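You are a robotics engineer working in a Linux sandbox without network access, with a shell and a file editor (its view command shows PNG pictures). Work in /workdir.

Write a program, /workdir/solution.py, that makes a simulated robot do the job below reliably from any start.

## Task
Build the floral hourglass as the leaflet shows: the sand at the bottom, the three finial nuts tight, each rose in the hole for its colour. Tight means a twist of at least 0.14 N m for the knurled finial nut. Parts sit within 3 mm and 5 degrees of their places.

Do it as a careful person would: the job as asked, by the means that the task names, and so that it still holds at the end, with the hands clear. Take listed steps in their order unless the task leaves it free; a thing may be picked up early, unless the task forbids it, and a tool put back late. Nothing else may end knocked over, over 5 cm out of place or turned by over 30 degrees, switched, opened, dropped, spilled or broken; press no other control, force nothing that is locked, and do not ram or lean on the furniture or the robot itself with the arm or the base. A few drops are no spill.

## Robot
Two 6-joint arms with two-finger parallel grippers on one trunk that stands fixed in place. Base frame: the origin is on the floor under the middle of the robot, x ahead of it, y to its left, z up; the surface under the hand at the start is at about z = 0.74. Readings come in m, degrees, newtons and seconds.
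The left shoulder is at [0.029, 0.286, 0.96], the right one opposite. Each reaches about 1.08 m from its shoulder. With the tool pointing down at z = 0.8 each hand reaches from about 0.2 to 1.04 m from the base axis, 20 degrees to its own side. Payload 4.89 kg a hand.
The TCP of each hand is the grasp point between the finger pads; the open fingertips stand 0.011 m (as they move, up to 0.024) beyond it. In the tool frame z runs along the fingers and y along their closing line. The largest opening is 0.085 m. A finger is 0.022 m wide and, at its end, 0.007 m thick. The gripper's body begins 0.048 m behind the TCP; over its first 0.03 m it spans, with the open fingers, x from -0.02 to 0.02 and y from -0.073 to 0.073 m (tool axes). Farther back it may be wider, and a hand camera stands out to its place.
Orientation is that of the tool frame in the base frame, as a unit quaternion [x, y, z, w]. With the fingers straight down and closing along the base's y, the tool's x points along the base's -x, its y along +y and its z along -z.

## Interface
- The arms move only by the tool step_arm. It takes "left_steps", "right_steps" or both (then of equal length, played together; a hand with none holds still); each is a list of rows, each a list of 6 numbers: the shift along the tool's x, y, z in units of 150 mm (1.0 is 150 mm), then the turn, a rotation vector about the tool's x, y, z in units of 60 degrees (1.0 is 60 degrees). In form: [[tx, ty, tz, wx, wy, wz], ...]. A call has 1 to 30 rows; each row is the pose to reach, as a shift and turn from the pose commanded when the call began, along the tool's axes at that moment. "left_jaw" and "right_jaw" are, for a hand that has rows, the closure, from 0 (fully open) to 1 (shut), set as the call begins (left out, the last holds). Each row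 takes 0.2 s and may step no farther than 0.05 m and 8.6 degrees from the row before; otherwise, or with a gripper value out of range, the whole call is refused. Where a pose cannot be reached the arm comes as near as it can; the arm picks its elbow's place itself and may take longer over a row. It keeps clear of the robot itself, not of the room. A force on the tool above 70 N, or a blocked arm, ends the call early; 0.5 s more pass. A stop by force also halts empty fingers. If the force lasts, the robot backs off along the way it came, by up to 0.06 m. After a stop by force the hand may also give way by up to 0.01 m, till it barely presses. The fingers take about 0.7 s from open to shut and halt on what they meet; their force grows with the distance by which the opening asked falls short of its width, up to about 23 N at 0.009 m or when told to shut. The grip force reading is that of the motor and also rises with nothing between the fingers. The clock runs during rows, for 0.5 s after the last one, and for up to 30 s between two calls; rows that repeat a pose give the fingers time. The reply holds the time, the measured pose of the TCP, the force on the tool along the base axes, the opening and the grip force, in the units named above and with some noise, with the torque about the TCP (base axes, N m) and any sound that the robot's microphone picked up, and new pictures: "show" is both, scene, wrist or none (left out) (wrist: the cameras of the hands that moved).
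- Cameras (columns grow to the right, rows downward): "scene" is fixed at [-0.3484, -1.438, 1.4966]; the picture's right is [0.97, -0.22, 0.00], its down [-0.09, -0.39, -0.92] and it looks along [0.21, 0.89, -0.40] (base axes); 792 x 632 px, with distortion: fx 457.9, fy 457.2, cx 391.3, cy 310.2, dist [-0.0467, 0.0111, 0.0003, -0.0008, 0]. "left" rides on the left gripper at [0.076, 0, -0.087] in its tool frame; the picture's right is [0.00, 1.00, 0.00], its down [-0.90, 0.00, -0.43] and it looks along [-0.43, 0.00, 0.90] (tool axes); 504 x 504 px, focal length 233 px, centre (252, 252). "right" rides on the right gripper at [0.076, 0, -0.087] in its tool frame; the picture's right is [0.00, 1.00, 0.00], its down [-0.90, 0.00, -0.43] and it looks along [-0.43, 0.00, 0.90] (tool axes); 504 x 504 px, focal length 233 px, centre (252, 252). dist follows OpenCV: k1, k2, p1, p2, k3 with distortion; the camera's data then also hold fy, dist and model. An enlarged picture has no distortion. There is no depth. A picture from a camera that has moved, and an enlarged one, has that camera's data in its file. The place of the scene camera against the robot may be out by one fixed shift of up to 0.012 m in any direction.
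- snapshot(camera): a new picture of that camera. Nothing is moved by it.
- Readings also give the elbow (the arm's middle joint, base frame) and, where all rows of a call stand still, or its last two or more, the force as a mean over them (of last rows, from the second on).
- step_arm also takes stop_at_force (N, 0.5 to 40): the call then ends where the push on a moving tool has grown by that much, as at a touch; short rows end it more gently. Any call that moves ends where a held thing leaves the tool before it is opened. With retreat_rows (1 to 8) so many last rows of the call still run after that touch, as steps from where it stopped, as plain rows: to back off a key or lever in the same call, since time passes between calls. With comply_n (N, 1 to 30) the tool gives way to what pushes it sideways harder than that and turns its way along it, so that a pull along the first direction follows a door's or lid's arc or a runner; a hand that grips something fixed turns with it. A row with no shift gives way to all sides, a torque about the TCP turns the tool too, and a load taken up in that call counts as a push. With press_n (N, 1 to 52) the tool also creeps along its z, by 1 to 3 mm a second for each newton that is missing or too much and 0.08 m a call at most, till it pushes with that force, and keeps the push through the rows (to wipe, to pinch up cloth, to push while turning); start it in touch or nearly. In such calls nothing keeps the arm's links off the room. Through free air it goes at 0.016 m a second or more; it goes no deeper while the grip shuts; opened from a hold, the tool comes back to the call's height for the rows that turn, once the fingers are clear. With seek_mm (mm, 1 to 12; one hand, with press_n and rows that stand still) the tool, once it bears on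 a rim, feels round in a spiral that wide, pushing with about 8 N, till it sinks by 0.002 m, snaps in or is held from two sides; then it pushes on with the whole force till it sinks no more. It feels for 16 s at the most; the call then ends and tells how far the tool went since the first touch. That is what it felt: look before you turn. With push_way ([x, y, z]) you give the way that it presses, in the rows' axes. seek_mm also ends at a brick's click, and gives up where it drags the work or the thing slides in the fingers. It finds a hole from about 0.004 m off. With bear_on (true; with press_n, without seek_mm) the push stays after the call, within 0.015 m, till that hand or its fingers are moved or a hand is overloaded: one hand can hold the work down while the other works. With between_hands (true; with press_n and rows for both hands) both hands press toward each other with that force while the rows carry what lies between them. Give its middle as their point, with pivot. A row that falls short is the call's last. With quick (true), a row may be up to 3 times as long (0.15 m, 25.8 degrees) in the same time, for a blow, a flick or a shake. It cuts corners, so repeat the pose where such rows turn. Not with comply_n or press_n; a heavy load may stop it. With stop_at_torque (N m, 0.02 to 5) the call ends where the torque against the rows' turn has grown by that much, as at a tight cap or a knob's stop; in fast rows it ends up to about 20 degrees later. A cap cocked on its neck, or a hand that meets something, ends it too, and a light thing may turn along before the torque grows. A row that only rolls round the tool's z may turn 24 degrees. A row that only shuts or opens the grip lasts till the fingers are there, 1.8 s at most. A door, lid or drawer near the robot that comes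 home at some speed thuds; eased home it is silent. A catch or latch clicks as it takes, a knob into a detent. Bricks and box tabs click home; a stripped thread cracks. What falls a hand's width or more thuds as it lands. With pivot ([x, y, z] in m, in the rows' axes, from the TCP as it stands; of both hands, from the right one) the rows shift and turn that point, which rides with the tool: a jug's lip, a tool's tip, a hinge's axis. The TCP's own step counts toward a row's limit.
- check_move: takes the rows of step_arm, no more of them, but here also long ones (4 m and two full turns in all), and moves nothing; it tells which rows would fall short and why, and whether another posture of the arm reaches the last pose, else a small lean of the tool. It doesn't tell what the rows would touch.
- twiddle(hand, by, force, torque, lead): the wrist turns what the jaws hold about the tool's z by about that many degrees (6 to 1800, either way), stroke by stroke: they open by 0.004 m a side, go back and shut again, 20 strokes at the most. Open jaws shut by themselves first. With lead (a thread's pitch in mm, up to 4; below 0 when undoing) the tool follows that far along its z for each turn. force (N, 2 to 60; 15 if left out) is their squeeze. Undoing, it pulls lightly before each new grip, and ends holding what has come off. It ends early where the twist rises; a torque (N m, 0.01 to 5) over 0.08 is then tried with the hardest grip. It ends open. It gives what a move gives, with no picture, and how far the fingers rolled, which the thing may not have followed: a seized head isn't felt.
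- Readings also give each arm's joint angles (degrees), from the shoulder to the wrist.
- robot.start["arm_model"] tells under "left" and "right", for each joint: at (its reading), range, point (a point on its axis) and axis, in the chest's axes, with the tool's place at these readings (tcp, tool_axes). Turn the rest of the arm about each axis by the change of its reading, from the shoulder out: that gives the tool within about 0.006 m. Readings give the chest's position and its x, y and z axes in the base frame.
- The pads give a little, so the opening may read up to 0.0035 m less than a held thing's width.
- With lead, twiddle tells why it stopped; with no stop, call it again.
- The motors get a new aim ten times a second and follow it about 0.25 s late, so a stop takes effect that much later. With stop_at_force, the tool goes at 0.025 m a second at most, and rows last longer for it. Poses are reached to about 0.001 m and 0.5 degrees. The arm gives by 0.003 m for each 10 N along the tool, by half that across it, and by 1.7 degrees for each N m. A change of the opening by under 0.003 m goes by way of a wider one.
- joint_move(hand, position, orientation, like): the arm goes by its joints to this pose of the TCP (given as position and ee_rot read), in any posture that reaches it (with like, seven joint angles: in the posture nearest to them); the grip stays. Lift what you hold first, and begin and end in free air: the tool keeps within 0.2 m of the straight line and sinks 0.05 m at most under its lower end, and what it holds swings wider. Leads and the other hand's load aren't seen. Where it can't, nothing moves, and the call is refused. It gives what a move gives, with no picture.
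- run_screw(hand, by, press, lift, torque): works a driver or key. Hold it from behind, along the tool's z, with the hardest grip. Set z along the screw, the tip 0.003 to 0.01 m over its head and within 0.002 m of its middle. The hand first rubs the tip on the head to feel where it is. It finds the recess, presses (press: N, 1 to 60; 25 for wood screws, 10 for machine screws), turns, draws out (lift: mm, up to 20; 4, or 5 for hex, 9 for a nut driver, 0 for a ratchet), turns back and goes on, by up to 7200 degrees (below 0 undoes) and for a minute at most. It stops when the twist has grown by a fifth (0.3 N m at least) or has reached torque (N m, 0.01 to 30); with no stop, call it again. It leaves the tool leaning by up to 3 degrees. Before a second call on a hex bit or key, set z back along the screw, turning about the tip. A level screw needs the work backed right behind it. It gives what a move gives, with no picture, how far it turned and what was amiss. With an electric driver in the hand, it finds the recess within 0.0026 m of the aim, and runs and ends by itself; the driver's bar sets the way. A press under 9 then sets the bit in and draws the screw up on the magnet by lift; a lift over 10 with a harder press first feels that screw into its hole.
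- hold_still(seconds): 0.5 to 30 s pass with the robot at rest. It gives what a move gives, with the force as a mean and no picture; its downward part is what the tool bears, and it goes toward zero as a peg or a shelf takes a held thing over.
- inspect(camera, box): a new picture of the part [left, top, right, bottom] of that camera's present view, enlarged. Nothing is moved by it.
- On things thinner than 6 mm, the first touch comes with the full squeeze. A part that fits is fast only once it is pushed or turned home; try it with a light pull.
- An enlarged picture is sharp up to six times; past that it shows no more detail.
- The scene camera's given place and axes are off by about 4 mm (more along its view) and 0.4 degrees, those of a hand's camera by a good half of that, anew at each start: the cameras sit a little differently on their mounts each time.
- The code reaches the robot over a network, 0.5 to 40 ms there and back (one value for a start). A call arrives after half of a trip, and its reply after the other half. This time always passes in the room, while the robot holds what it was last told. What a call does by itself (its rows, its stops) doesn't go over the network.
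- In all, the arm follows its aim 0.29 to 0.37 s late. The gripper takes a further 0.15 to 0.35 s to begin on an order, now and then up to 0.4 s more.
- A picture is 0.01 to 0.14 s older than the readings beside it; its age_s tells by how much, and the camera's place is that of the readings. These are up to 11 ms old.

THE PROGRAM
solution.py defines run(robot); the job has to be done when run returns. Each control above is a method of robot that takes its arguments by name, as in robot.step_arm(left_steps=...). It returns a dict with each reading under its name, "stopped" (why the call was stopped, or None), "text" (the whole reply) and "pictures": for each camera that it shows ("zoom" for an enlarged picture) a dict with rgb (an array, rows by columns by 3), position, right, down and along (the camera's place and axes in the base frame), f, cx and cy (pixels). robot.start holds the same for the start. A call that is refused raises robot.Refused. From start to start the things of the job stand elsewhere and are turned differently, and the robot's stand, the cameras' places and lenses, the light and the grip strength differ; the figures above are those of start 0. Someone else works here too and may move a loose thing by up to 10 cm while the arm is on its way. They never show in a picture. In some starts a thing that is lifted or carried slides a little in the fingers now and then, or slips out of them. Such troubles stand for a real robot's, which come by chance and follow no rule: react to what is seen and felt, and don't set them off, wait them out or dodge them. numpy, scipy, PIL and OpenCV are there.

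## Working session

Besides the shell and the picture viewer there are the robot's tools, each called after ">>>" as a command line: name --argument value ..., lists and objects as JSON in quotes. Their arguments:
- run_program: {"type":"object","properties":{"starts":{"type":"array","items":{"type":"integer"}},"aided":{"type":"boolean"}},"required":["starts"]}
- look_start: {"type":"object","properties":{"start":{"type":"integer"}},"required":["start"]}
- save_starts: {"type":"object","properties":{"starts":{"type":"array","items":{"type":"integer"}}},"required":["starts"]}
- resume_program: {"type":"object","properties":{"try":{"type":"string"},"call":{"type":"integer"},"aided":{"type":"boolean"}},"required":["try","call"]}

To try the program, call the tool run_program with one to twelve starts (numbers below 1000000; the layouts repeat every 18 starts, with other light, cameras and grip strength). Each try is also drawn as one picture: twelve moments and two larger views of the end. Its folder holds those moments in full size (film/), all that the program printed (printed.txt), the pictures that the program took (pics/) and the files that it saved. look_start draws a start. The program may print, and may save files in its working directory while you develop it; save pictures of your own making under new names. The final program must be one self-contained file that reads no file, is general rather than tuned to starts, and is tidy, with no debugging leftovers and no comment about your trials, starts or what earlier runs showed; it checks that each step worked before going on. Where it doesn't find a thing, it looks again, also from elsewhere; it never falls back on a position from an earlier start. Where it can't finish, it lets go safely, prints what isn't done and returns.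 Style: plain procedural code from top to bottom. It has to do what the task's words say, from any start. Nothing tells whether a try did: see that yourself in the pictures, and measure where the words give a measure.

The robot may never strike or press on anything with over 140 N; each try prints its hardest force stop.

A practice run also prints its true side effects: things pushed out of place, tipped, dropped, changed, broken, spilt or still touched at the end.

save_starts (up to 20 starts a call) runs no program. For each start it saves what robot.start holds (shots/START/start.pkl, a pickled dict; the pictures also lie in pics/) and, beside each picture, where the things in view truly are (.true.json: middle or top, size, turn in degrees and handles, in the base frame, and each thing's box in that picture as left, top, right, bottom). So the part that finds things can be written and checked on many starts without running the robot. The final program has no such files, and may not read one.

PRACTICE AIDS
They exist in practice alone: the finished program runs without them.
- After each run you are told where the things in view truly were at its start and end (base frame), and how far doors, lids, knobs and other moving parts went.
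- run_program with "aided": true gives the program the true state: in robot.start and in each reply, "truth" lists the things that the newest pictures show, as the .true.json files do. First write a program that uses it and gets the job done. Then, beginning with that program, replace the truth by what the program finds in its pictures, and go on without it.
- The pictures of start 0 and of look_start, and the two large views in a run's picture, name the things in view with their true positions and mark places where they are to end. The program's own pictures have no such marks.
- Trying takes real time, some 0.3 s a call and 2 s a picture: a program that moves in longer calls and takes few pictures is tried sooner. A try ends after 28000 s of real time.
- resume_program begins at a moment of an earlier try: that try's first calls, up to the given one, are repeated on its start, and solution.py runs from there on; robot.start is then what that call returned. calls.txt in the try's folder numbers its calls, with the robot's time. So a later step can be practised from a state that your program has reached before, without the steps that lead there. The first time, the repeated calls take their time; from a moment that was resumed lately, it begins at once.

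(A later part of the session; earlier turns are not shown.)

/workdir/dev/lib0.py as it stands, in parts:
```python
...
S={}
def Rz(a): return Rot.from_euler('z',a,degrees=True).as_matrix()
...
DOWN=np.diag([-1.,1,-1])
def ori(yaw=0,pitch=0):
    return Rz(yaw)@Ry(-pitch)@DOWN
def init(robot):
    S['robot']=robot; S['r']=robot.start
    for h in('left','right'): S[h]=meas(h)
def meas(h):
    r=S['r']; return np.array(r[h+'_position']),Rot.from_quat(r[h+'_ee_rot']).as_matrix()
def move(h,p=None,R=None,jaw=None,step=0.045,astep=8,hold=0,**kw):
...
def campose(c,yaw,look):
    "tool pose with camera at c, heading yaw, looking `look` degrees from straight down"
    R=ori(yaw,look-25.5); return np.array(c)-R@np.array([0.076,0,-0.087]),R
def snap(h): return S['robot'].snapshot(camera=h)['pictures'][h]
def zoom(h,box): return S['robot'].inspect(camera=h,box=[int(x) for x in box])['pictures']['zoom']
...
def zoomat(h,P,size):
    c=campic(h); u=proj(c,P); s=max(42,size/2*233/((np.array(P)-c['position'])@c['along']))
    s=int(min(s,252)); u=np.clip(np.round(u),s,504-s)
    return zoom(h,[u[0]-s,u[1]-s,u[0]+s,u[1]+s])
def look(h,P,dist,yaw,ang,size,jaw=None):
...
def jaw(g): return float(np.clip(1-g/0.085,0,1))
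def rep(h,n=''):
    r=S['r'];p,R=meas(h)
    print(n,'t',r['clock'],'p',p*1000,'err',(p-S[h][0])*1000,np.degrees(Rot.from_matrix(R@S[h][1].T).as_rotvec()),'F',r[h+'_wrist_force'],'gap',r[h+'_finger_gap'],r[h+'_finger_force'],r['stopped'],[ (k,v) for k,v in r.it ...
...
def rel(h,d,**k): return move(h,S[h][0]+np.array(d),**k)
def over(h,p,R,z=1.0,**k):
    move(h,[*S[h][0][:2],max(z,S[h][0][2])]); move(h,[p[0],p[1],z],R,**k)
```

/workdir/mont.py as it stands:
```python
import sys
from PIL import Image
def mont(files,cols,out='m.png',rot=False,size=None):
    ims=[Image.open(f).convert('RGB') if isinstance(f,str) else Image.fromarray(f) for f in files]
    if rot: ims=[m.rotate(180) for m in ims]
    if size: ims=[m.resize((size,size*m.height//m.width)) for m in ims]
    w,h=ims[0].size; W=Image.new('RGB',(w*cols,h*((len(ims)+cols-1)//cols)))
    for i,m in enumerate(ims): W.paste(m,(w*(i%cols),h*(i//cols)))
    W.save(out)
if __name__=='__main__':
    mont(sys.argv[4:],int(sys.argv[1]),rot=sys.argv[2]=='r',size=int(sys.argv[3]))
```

View /workdir/m.png

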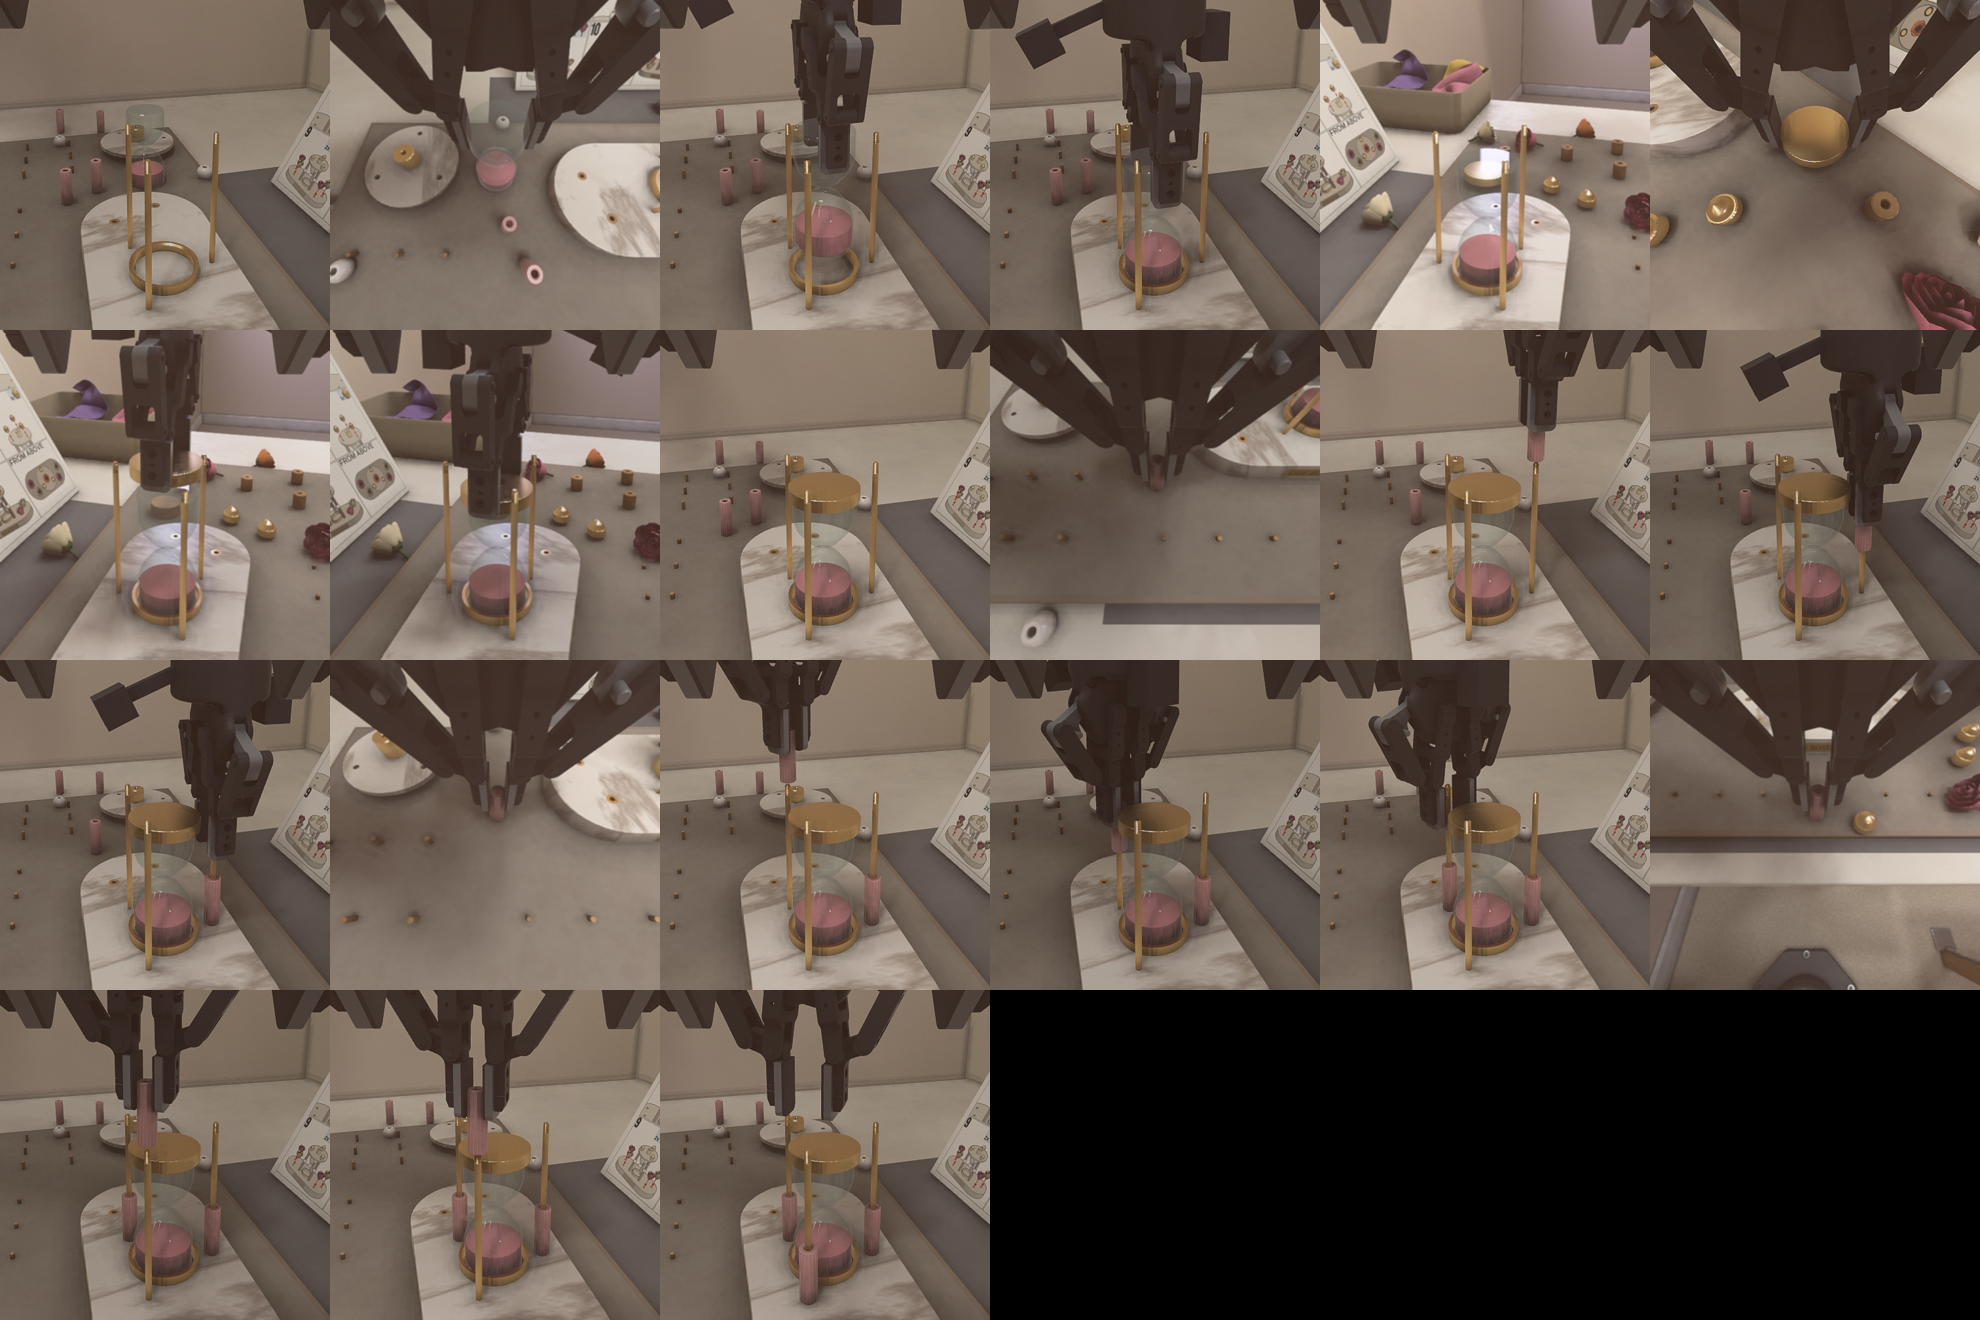

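```bash
cd /workdir; cat dev/lib0.py > solution.py; cat >> solution.py <<'E'
B=np.array([0.678,-0.05,0.773])
def obs(h): zoomat(h,B+[0,0,0.11],0.2)
def run(robot):
    init(robot); t0=time.time()
    h='left'
    move(h,[0.6,0.2,0.95],DOWN); rep(h)
    for i in range(3): S['r']=robot.hold_still(seconds=0.5); rep(h,'hold')
    for d in ([0.0003,0,0],[0.0003,0,0],[-0.0003,0,0],[-0.0003,0,0],[0,0.0003,0],[0,0.0003,0],[0,-0.0003,0],[0,-0.0003,0],[0,-0.0003,0],[0,0,-0.01],[0,0,-0.01],[0,0,0.01],[0,0,-0.01]):
        rel(h,d); rep(h,str(d))
    parts=[(0.599,0.314,0.766,.017),(0.483,0.214,0.757,.017),(0.789,0.147,0.766,.017),(0.602,0.403,0.785,.045),(0.469,0.289,0.785,.045),(0.673,0.377,0.785,.045)]
    for k,(x,y,z,L) in enumerate(parts):
        a=[0,120,240][k%3]; rod=B+Rz(a)@[0.043,0,0]; R=ori([0,-60,60][k%3])
        g=0.009
        over(h,[x,y],DOWN,0.96,jaw=jaw(0.04)); move(h,[x,y,z+g]); rep(h)
        move(h,jaw=1); rep(h,'grip')
        off=[0,0.0015,0.003][k%3]
        over(h,rod,R,0.96); move(h,[rod[0]+off,rod[1],0.893+L+g+0.002],R); rep(h,'over')
        r=move(h,hold=4,press_n=5,seek_mm=4); rep(h,'seek'); S[h]=meas(h); obs('right')
        move(h,[*rod[:2],0.887 if L<0.03 else 0.89],stop_at_force=6); rep(h,'down')
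        move(h,jaw=jaw(0.03)); rep(h); obs('right')
        print('real',time.time()-t0)
    over(h,[0.718,0.265],DOWN,0.96,jaw=jaw(0.04)); move(h,[0.718,0.265,0.794]); rep(h)
    move(h,jaw=1); rep(h,'grip'); snap(h)
    over(h,B,DOWN,0.96); move(h,[*B[:2],0.893+0.033+0.003]); rep(h); snap(h); obs('right')
    rel(h,[0,0,-0.02],stop_at_force=6); rep(h,'down'); obs('right')
    r=move(h,hold=4,press_n=8,seek_mm=3); rep(h,'seek'); S[h]=meas(h); obs('right')
    move(h,jaw=jaw(0.04)); rel(h,[0,0,0.05]); snap(h)
    look(h,B+[0,0,0.1],0.33,-75,65,0.2)
E
```

```text
(no output)
```

>>> resume_program --try "runs/005_start12" --call 103 --aided true

```text
start 12: the program ran to its end; ended at 330 s after 110 calls; force stops 0; side effects: none; picture: runs/006_start12/film.png
truly, at the start (base frame, m): sand glass middle [0.708, 0.157, 0.801], turned -167.0 degrees; brass top cup middle [0.733, -0.25, 0.764], turned -90.0 degrees; fluted pillar sleeve middle [0.602, 0.403, 0.762], turned 164.0 degrees; fluted pillar sleeve middle [0.603, 0.126, 0.771], turned 30.0 degrees; large pearl bead middle [0.789, 0.147, 0.757], turned -103.0 degrees; fluted pillar sleeve middle [0.469, 0.289, 0.762], turned 87.0 degrees; fluted pillar sleeve middle [0.52, -0.04, 0.771], turned 49.0 degrees; large pearl bead middle [0.483, 0.214, 0.748], turned 99.0 degrees; fluted pillar sleeve middle [0.673, 0.377, 0.762], turned -154.0 degrees; fluted pillar sleeve middle [0.641, 0.145, 0.771], turned 147.0 degrees; large pearl bead middle [0.599, 0.314, 0.757], turned -169.0 degrees; marble top plate middle [0.718, 0.265, 0.775], turned -90.0 degrees; pink silk rose head middle [0.532, -0.21, 0.76], turned -19.0 degrees; cream silk rose head middle [0.779, -0.392, 0.76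], turned 117.0 degrees; pink silk rose head middle [0.691, -0.387, 0.76], turned 71.0 degrees; cream silk rose head middle [0.82, -0.135, 0.751], turned -162.0 degrees
truly, at the end (base frame, m): sand glass middle [0.678, -0.05, 0.825], turned -167.0 degrees; fluted pillar sleeve middle [0.722, -0.05, 0.857], turned 159.0 degrees; fluted pillar sleeve middle [0.722, -0.05, 0.795], turned 8.0 degrees; large pearl bead middle [0.718, -0.141, 0.783], turned -39.0 degrees; fluted pillar sleeve middle [0.656, -0.012, 0.857], turned 27.0 degrees; fluted pillar sleeve middle [0.656, -0.089, 0.795], turned 122.0 degrees; large pearl bead middle [0.656, -0.012, 0.826], turned 43.0 degrees; fluted pillar sleeve middle [0.656, -0.088, 0.84], turned -102.0 degrees; fluted pillar sleeve middle [0.656, -0.012, 0.795], turned 110.0 degrees; large pearl bead middle [0.722, -0.05, 0.826], turned -176.0 degrees; marble top plate middle [0.678, -0.05, 0.894], turned -90.0 degrees; pink silk rose head middle [0.532, -0.211, 0.76], turned -19.0 degrees; cream silk rose head middle [0.779, -0.392, 0.76], turned 117.0 degrees; pink silk rose head middle [0.691, -0.387, 0.76], turned 71.0 degrees; cream silk rose head middle [0.82, -0.135, 0.751], turned -162.0 degrees; orange silk rose head middle [0.619, -0.472, 0.751], turned 125.0 degrees
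] gap 0.0142 32.7 None []
seek t 275.3 p [656.4 -12.4 888.8] err [ -1.6    0.36 -60.2 ] [-0.48 -0.38 -0.  ] F [-1.3, 2.3, 8.2] gap 0.0142 32.8 None [('the left tool went since the first touch', [-0.0021, 0.0005, -0.0601])]
down t 276.2 p [656.4 -12.4 888.8] err [-0.1   0.36 -1.2 ] [0.16 0.04 0.  ] F [-3.0, 1.4, 5.6] gap 0.0142 32.7 None []
 t 277.9 p [656.4 -12.4 888.9] err [-0.1   0.36 -1.1 ] [ 0.11  0.2  -0.  ] F [0.3, 0.0, 0.5] gap 0.0299 0.0 None []
real 295.36531472206116
 t 283.1 p [673.2 376.6 793.5] err [ 0.2 -0.4 -0.5] [ 0.34  0.34 -0.23] F [1.3, 0.4, -0.2] gap 0.0397 0.0 None []
grip t 284.6 p [673.2 376.6 793.3] err [ 0.2 -0.4 -0.7] [ 0.34  0.23 -0.23] F [-0.4, -0.2, 1.0] gap 0.013 32.5 None []
over t 289.9 p [659.6 -86.1 948.3] err [ 0.1   1.14 -0.7 ] [ 0.03  0.41 -0.1 ] F [-2.0, -0.3, 7.9] gap 0.013 32.7 None []
seek t 301.2 p [655.1 -88.2 896.4] err [ -4.4   -0.96 -52.6 ] [ 0.2  -2.4   0.16] F [1.3, 0.0, 2.7] gap 0.013 33.2 None [('the left tool went since the first touch', [-0.0046, -0.0021, -0.0521])]
down t 302.1 p [655.3 -87.4 890. ] err [-1.2  -0.16  0.  ] [-0.21 -0.12  0.41] F [-2.0, -4.2, 2.7] gap 0.013 33.4 None []
 t 303.9 p [655.3 -87.5 889.9] err [-1.2  -0.26 -0.1 ] [-0.36 -0.07  0.4 ] F [-0.3, 0.3, -0.4] gap 0.0302 0.1 None []
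real 374.2109658718109
 t 308.8 p [715.3 264.4 791.6] err [-2.7 -0.6 -2.4] [ 0.   -0.34  0.11] F [0.9, 0.4, 0.6] gap 0.0398 0.0 None []
grip t 310.3 p [715.3 264.5 791.5] err [-2.7 -0.5 -2.5] [-0.11 -0.34  0.23] F [-0.2, 0.7, -0.9] gap 0.0243 32.6 None []
 t 315.2 p [679.7 -47.8 927.5] err [ 1.7  2.2 -1.5] [-0.11 -0.34  0.11] F [0.8, 0.1, -3.7] gap 0.0243 32.6 None []
STOP stopped in row 1 (left hand): the force on the tool changed by as much as was asked; the commanded pose now lies on the row's line, as far along as the tool got
down t 316.3 p [679.5 -47.9 926.1] err [0. 0. 0.] [0. 0. 0.] F [-0.2, 0.1, -2.1] gap 0.0243 32.7 stopped in row 1 (left hand): the force on the tool changed by as much as was asked; the commanded pose now lies on the row's line, as far along as the tool got []
STOP stopped in row 5 (left hand): it sank and bears again, or is held from two sides; the commanded pose is now the measured one
seek t 322.1 p [675.9 -49.3 916.2] err [0. 0. 0.] [0. 0. 0.] F [-0.8, -0.4, -1.1] gap 0.0243 32.5 stopped in row 5 (left hand): it sank and bears again, or is held from two sides; the commanded pose is now the measured one [('the left tool went since the first touch', [-0.0037, -0.0014, -0.0097])]
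```

```bash
cd /workdir; P=$(ls -d runs/* | tail -1); cat $P/printed.txt | sed 's/the force on the tool changed.*got//' | head -62; python3 mont.py 7 r 280 $(ls $P/pics/*.png | tail -n 19)
```

```text
 t 139.2 p [599.  200.3 950.5] err [-1.   0.3  0.5] [-0.34  0.    0.  ] F [-0.5, 0.1, 0.0] gap 0.0247 0.0 None []
hold t 140.2 p [599.  199.8 950.3] err [-1.  -0.2  0.3] [-0.11  0.    0.  ] F [0.8, -0.6, 0.5] gap 0.0247 0.0 None []
hold t 141.2 p [599.  199.8 950.4] err [-1.  -0.2  0.4] [-0.11  0.    0.11] F [-0.3, -0.6, 0.3] gap 0.0247 0.0 None []
hold t 142.2 p [599.  199.8 950.4] err [-1.  -0.2  0.4] [-0.11  0.    0.11] F [-0.8, 0.1, 0.1] gap 0.0247 0.1 None []
[0.0003, 0, 0] t 143.1 p [600.2 199.9 950.2] err [-0.1 -0.1  0.2] [-0.11  0.    0.11] F [0.4, -0.5, -0.3] gap 0.0247 0.0 None []
[0.0003, 0, 0] t 144.0 p [600.9 199.8 949.3] err [ 0.3 -0.2 -0.7] [-0.11  0.    0.11] F [-0.4, -0.3, 0.1] gap 0.0247 0.0 None []
[-0.0003, 0, 0] t 144.9 p [601.  199.8 949.3] err [ 0.7 -0.2 -0.7] [-0.11  0.    0.11] F [0.7, 0.2, 0.1] gap 0.0247 0.2 None []
[-0.0003, 0, 0] t 145.8 p [601.  199.8 949.3] err [ 1.  -0.2 -0.7] [-0.11  0.    0.11] F [-0.5, -0.4, -0.7] gap 0.0247 0.0 None []
[0, 0.0003, 0] t 146.7 p [601.  199.8 949.3] err [ 1.  -0.5 -0.7] [-0.11  0.    0.11] F [-0.6, -0.7, 0.0] gap 0.0247 0.0 None []
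[0, 0.0003, 0] t 147.6 p [601.  199.8 949.3] err [ 1.  -0.8 -0.7] [-0.11  0.    0.11] F [-0.3, -0.5, -1.4] gap 0.0247 0.0 None []
[0, -0.0003, 0] t 148.5 p [601.  199.8 949.3] err [ 1.  -0.5 -0.7] [-0.11  0.    0.11] F [0.1, 0.0, 0.6] gap 0.0247 0.1 None []
[0, -0.0003, 0] t 149.4 p [601.  199.8 949.3] err [ 1.  -0.2 -0.7] [-0.11  0.    0.11] F [-0.2, -0.1, -0.2] gap 0.0247 0.0 None []
[0, -0.0003, 0] t 150.3 p [600.9 198.8 950.2] err [ 0.9 -0.9  0.2] [-0.11  0.    0.11] F [-0.2, -0.1, -0.5] gap 0.0247 0.1 None []
[0, 0, -0.01] t 151.2 p [601.3 198.6 939.8] err [ 1.3 -1.1 -0.2] [-0.11  0.    0.11] F [-0.3, -0.2, 0.0] gap 0.0247 0.1 None []
[0, 0, -0.01] t 152.1 p [600.7 198.8 929.8] err [ 0.7 -0.9 -0.2] [-0.11  0.11  0.  ] F [-1.1, -0.7, -0.6] gap 0.0247 0.1 None []
[0, 0, 0.01] t 153.0 p [600.8 198.6 939.4] err [ 0.8 -1.1 -0.6] [-0.11  0.    0.  ] F [0.0, 0.1, 0.3] gap 0.0247 0.0 None []
[0, 0, -0.01] t 153.9 p [600.7 199.8 930.5] err [0.7 0.1 0.5] [-0.11  0.    0.11] F [0.2, -0.3, 0.6] gap 0.0247 0.0 None []
 t 157.8 p [601.  313.9 775.1] err [ 2.  -0.1  0.1] [-0.11  0.11  0.  ] F [1.0, 0.5, -0.4] gap 0.0398 0.1 None []
grip t 159.3 p [600.9 313.9 775.1] err [ 1.9 -0.1  0.1] [-0.11  0.    0.  ] F [0.6, -1.0, 1.0] gap 0.0211 32.8 None []
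over t 164.4 p [724.3 -49.9 922.3] err [3.3 0.1 1.3] [-0.11  0.    0.11] F [-0.1, -0.3, -0.6] gap 0.0211 32.5 None []
STOP stopped in row 5 (left hand): it sank and bears again, or is held from two sides; the commanded pose is now the measured one
seek t 176.1 p [723.2 -49.8 847. ] err [0. 0. 0.] [0. 0. 0.] F [0.9, 0.2, 0.4] gap 0.0211 33.1 stopped in row 5 (left hand): it sank and bears again, or is held from two sides; the commanded pose is now the measured one [('the left tool went since the first touch', [-0.001, 0.0001, 0.0])]
STOP stopped in row 1 (left hand): 
down t 178.0 p [723.4 -49.9 867.4] err [0. 0. 0.] [0. 0. 0.] F [4.1, -0.8, 0.3] gap 0.0211 33.1 stopped in row 1 (left hand):  []
 t 179.7 p [723.5 -49.9 867.2] err [ 0.1  0.  -0.2] [-0.    0.11 -0.11] F [-0.1, 0.0, -0.4] gap 0.0297 0.2 None []
real 74.50375652313232
 t 185.1 p [480.3 214.7 766.1] err [-2.7  0.7  0.1] [-0.11  0.34  0.  ] F [-0.3, -0.4, 0.0] gap 0.0399 0.0 None []
grip t 186.6 p [480.4 214.7 766. ] err [-2.6  0.7  0. ] [-0.11  0.34  0.  ] F [0.2, 0.1, -0.6] gap 0.0202 32.6 None []
over t 191.5 p [657.8 -11.5 921.5] err [-0.2   1.26  0.5 ] [-0.04  0.16 -0.  ] F [1.0, -0.2, 2.8] gap 0.0202 32.7 None []
seek t 203.0 p [654.3  -9.4 847.2] err [ -3.7    3.36 -73.8 ] [-0.08  1.24 -0.  ] F [0.8, -0.6, -0.3] gap 0.0202 32.8 None [('the left tool went since the first touch', [-0.0036, 0.0022, -0.0742])]
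STOP stopped in row 1 (left hand): 
down t 205.1 p [654.9 -10.  875. ] err [0. 0. 0.] [0. 0. 0.] F [0.1, 4.1, 0.6] gap 0.0202 33.2 stopped in row 1 (left hand):  []
 t 206.9 p [654.9  -9.9 874.8] err [ 0.   0.1 -0.2] [-0.26  0.02  0.  ] F [-0.2, 0.0, 0.7] gap 0.0298 0.0 None []
real 136.45677018165588
 t 212.0 p [789.5 145.2 773.3] err [ 0.5 -1.8 -1.7] [-0.23  0.34 -0.23] F [-1.4, -0.1, -0.4] gap 0.0401 0.1 None []
grip t 213.5 p [789.1 145.2 773.2] err [ 0.1 -1.8 -1.8] [-0.23  0.34 -0.23] F [-0.4, -0.2, 1.1] gap 0.0194 33.1 None []
over t 218.4 p [661.6 -88.4 921.8] err [ 2.1  -1.16  0.8 ] [-0.27  0.24 -0.25] F [0.6, 0.0, -0.5] gap 0.0194 32.5 None []
STOP stopped in row 5 (left hand): it sank and bears again, or is held from two sides; the commanded pose is now the measured one
seek t 225.5 p [665.5 -86.6 916.8] err [0. 0. 0.] [0. 0. 0.] F [-1.6, -0.2, 1.0] gap 0.0194 33.5 stopped in row 5 (left hand): it sank and bears again, or is held from two sides; the commanded pose is now the measured one [('the left tool went since the first touch', [0.0038, 0.0015, -0.0027])]
STOP stopped in row 1 (left hand): 
down t 226.6 p [665.7 -86.1 916.3] err [0. 0. 0.] [0. 0. 0.] F [1.2, 0.9, 0.1] gap 0.0194 32.7 stopped in row 1 (left hand):  []
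 t 227.9 p [665.6 -86.6 916.4] err [-0.1 -0.5  0.1] [0. 0. 0.] F [0.0, 0.5, -0.1] gap 0.0296 0.1 None [('heard', 'thud')]
real 189.8145716190338
 t 233.4 p [601.7 403.  794.1] err [-0.3  0.   0.1] [-0.11  0.    0.  ] F [-0.1, -0.2, -0.6] gap 0.0396 0.0 None []
grip t 235.3 p [601.5 403.  793.7] err [-0.5  0.  -0.3] [-0.11  0.    0.  ] F [-0.1, 0.1, 0.6] gap 0.0132 33.1 None []
over t 240.6 p [720.9 -51.6 950.3] err [-0.1 -1.6  1.3] [-0.11  0.    0.  ] F [-0.7, 0.2, 0.0] gap 0.0132 32.4 None []
STOP stopped in row 5 (left hand): it sank and bears again, or is held from two sides; the commanded pose is now the measured one
seek t 249.3 p [721.5 -50.4 888.8] err [0. 0. 0.] [0. 0. 0.] F [0.1, -0.8, 0.6] gap 0.0132 33.2 stopped in row 5 (left hand): it sank and bears again, or is held from two sides; the commanded pose is now the measured one [('the left tool went since the first touch', [0.0006, 0.0006, -0.0507])]
down t 250.3 p [721.4 -50.4 889.8] err [ 0.4 -0.4 -0.2] [0.11 0.   0.  ] F [0.2, 0.5, -0.1] gap 0.0132 32.9 None []
 t 251.6 p [721.4 -50.4 889.8] err [ 0.4 -0.4 -0.2] [0.11 0.   0.  ] F [0.3, -0.2, -0.3] gap 0.0304 0.0 None []
real 233.0066568851471
 t 256.9 p [469.2 290.8 793.9] err [ 0.2  1.8 -0.1] [0. 0. 0.] F [-0.9, -0.3, -0.1] gap 0.0403 0.1 None []
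grip t 258.2 p [469.1 290.8 793.8] err [ 0.1  1.8 -0.2] [0. 0. 0.] F [0.5, -0.7, 1.2] gap 0.0142 32.4 None []
over t 264.8 p [658.5 -12.6 949. ] err [ 0.5   0.16 -0.  ] [-0.21 -0.14  0.1 ] F [-0.3, -0.1, 0.3] gap 0.0142 32.7 None []
seek t 275.3 p [656.4 -12.4 888.8] err [ -1.6    0.36 -60.2 ] [-0.48 -0.38 -0.  ] F [-1.3, 2.3, 8.2] gap 0.0142 32.8 None [('the left tool went since the first touch', [-0.0021, 0.0005, -0.0601])]
down t 276.2 p [656.4 -12.4 888.8] err [-0.1   0.36 -1.2 ] [0.16 0.04 0.  ] F [-3.0, 1.4, 5.6] gap 0.0142 32.7 None []
 t 277.9 p [656.4 -12.4 888.9] err [-0.1   0.36 -1.1 ] [ 0.11  0.2  -0.  ] F [0.3, 0.0, 0.5] gap 0.0299 0.0 None []
real 295.36531472206116
 t 283.1 p [673.2 376.6 793.5] err [ 0.2 -0.4 -0.5] [ 0.34  0.34 -0.23] F [1.3, 0.4, -0.2] gap 0.0397 0.0 None []
grip t 284.6 p [673.2 376.6 793.3] err [ 0.2 -0.4 -0.7] [ 0.34  0.23 -0.23] F [-0.4, -0.2, 1.0] gap 0.013 32.5 None []
over t 289.9 p [659.6 -86.1 948.3] err [ 0.1   1.14 -0.7 ] [ 0.03  0.41 -0.1 ] F [-2.0, -0.3, 7.9] gap 0.013 32.7 None []
seek t 301.2 p [655.1 -88.2 896.4] err [ -4.4   -0.96 -52.6 ] [ 0.2  -2.4   0.16] F [1.3, 0.0, 2.7] gap 0.013 33.2 None [('the left tool went since the first touch', [-0.0046, -0.0021, -0.0521])]
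```

View /workdir/m.png

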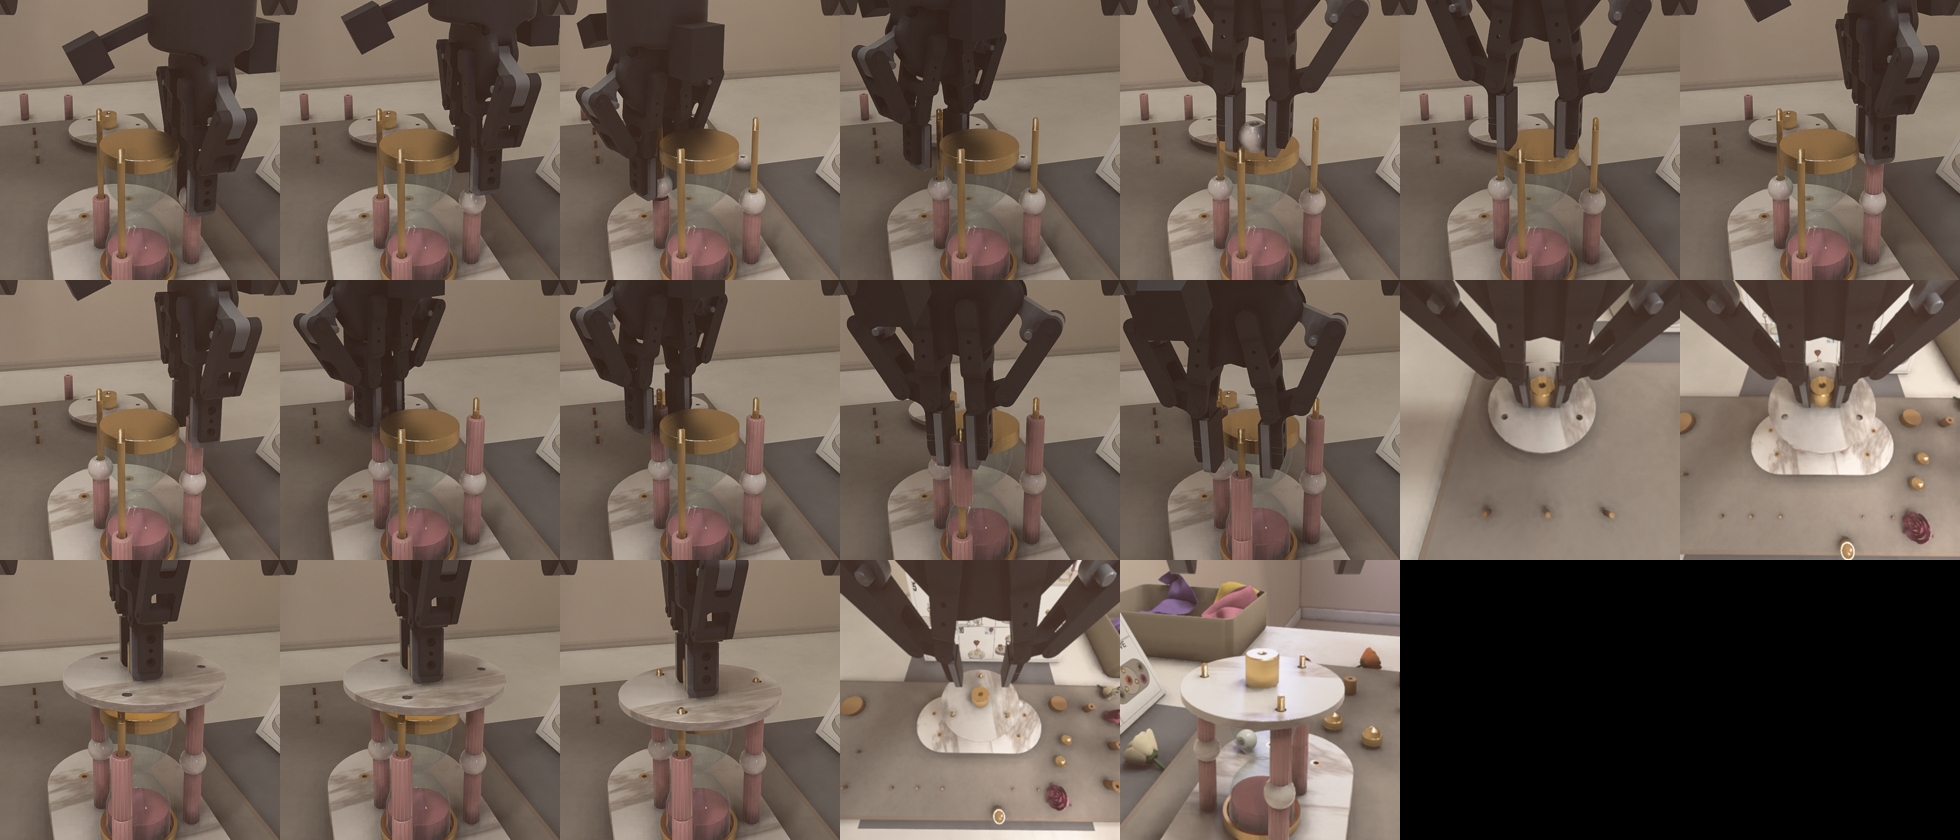

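```bash
cd /workdir; cat >> dev/lib0.py <<'E'
def move2(L,Rr,hold=2):
    a={};n=1
    D={}
    for h,(p,R) in (('left',L),('right',Rr)):
        p0,R0=S[h]; w=Rot.from_matrix(R0.T@R).as_rotvec(); d=R0.T@(np.array(p)-p0); D[h]=d,w
        n=max(n,int(np.ceil(np.linalg.norm(d)/0.048)),int(np.ceil(np.degrees(np.linalg.norm(w))/8.4)))
        S[h]=(np.array(p,float),R)
    for h,(d,w) in D.items():
        a[h+'_steps']=[[float(x) for x in np.r_[d*t/0.15,np.degrees(w)*t/60]] for t in list(np.arange(1,n+1)/n)+[1]*hold]
    S['r']=S['robot'].step_arm(**a)
    if S['r']['stopped']: print('STOP',S['r']['stopped'])
E
cat dev/lib0.py > solution.py; cat >> solution.py <<'E'
def run(robot):
    init(robot); t0=time.time(); print('T0',t0)
    xb=[t for t in robot.start['truth'] if 'plate' in t['name']][0]['centre'][0]-0.04
    B=np.array([xb,-0.05,0.773]); D=dict(xb=xb,truth=robot.start['truth'],wide=[],survey=[],cal=[],arm=robot.start['arm_model'],reads=[])
    def note(): D['reads'].append({k:v for k,v in S['r'].items() if k.startswith(('left','right','chest'))})
    move2(([0.62,0.16,1.16],DOWN),([0.62,-0.24,1.16],DOWN)); note()
    for h in ('left','right'):
        D['wide'].append((h,snap(h))); D['wide'].append((h,zoomat(h,B,0.36)))
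    for yl,yr,dx in ((0.08,-0.42,0),(0.34,-0.18,0),(0.34,-0.18,0.13),(0.08,-0.42,0.13)):
        move2(([xb+dx,yl,1.13],DOWN),([xb+dx,yr,1.13],DOWN)); note(); rep('left'); rep('right')
        for h in ('left','right'): D['survey'].append((h,zoom(h,[112,0,392,280])))
    for h,sg in (('left',1),('right',-1)):
        o='right' if h=='left' else 'left'
        move(o,[0.55,-0.45*sg,1.1],DOWN)
        for yaw,ang in ((0,0),(-60*sg,45),(-150*sg,15)):
            d=Rz(yaw)@[np.sin(np.radians(ang)),0,-np.cos(np.radians(ang))]
            move(h,*campose(B-0.33*d,yaw,ang+20),hold=3); note(); rep(h)
            D['cal'].append((h,zoomat(h,B,0.27)))
    pickle.dump(D,open('data.pkl','wb'))
    h='right'
    move(h,[0.6,-0.2,0.95],DOWN); rep(h)
    for d in [[0,0,0]]*3+[[0.0002,0,0]]*10+[[-0.0002,0,0]]*10:
        rel(h,d); rep(h,str(d))
    print('T1',time.time(),time.time()-t0)
E
```

```text
(no output)
```

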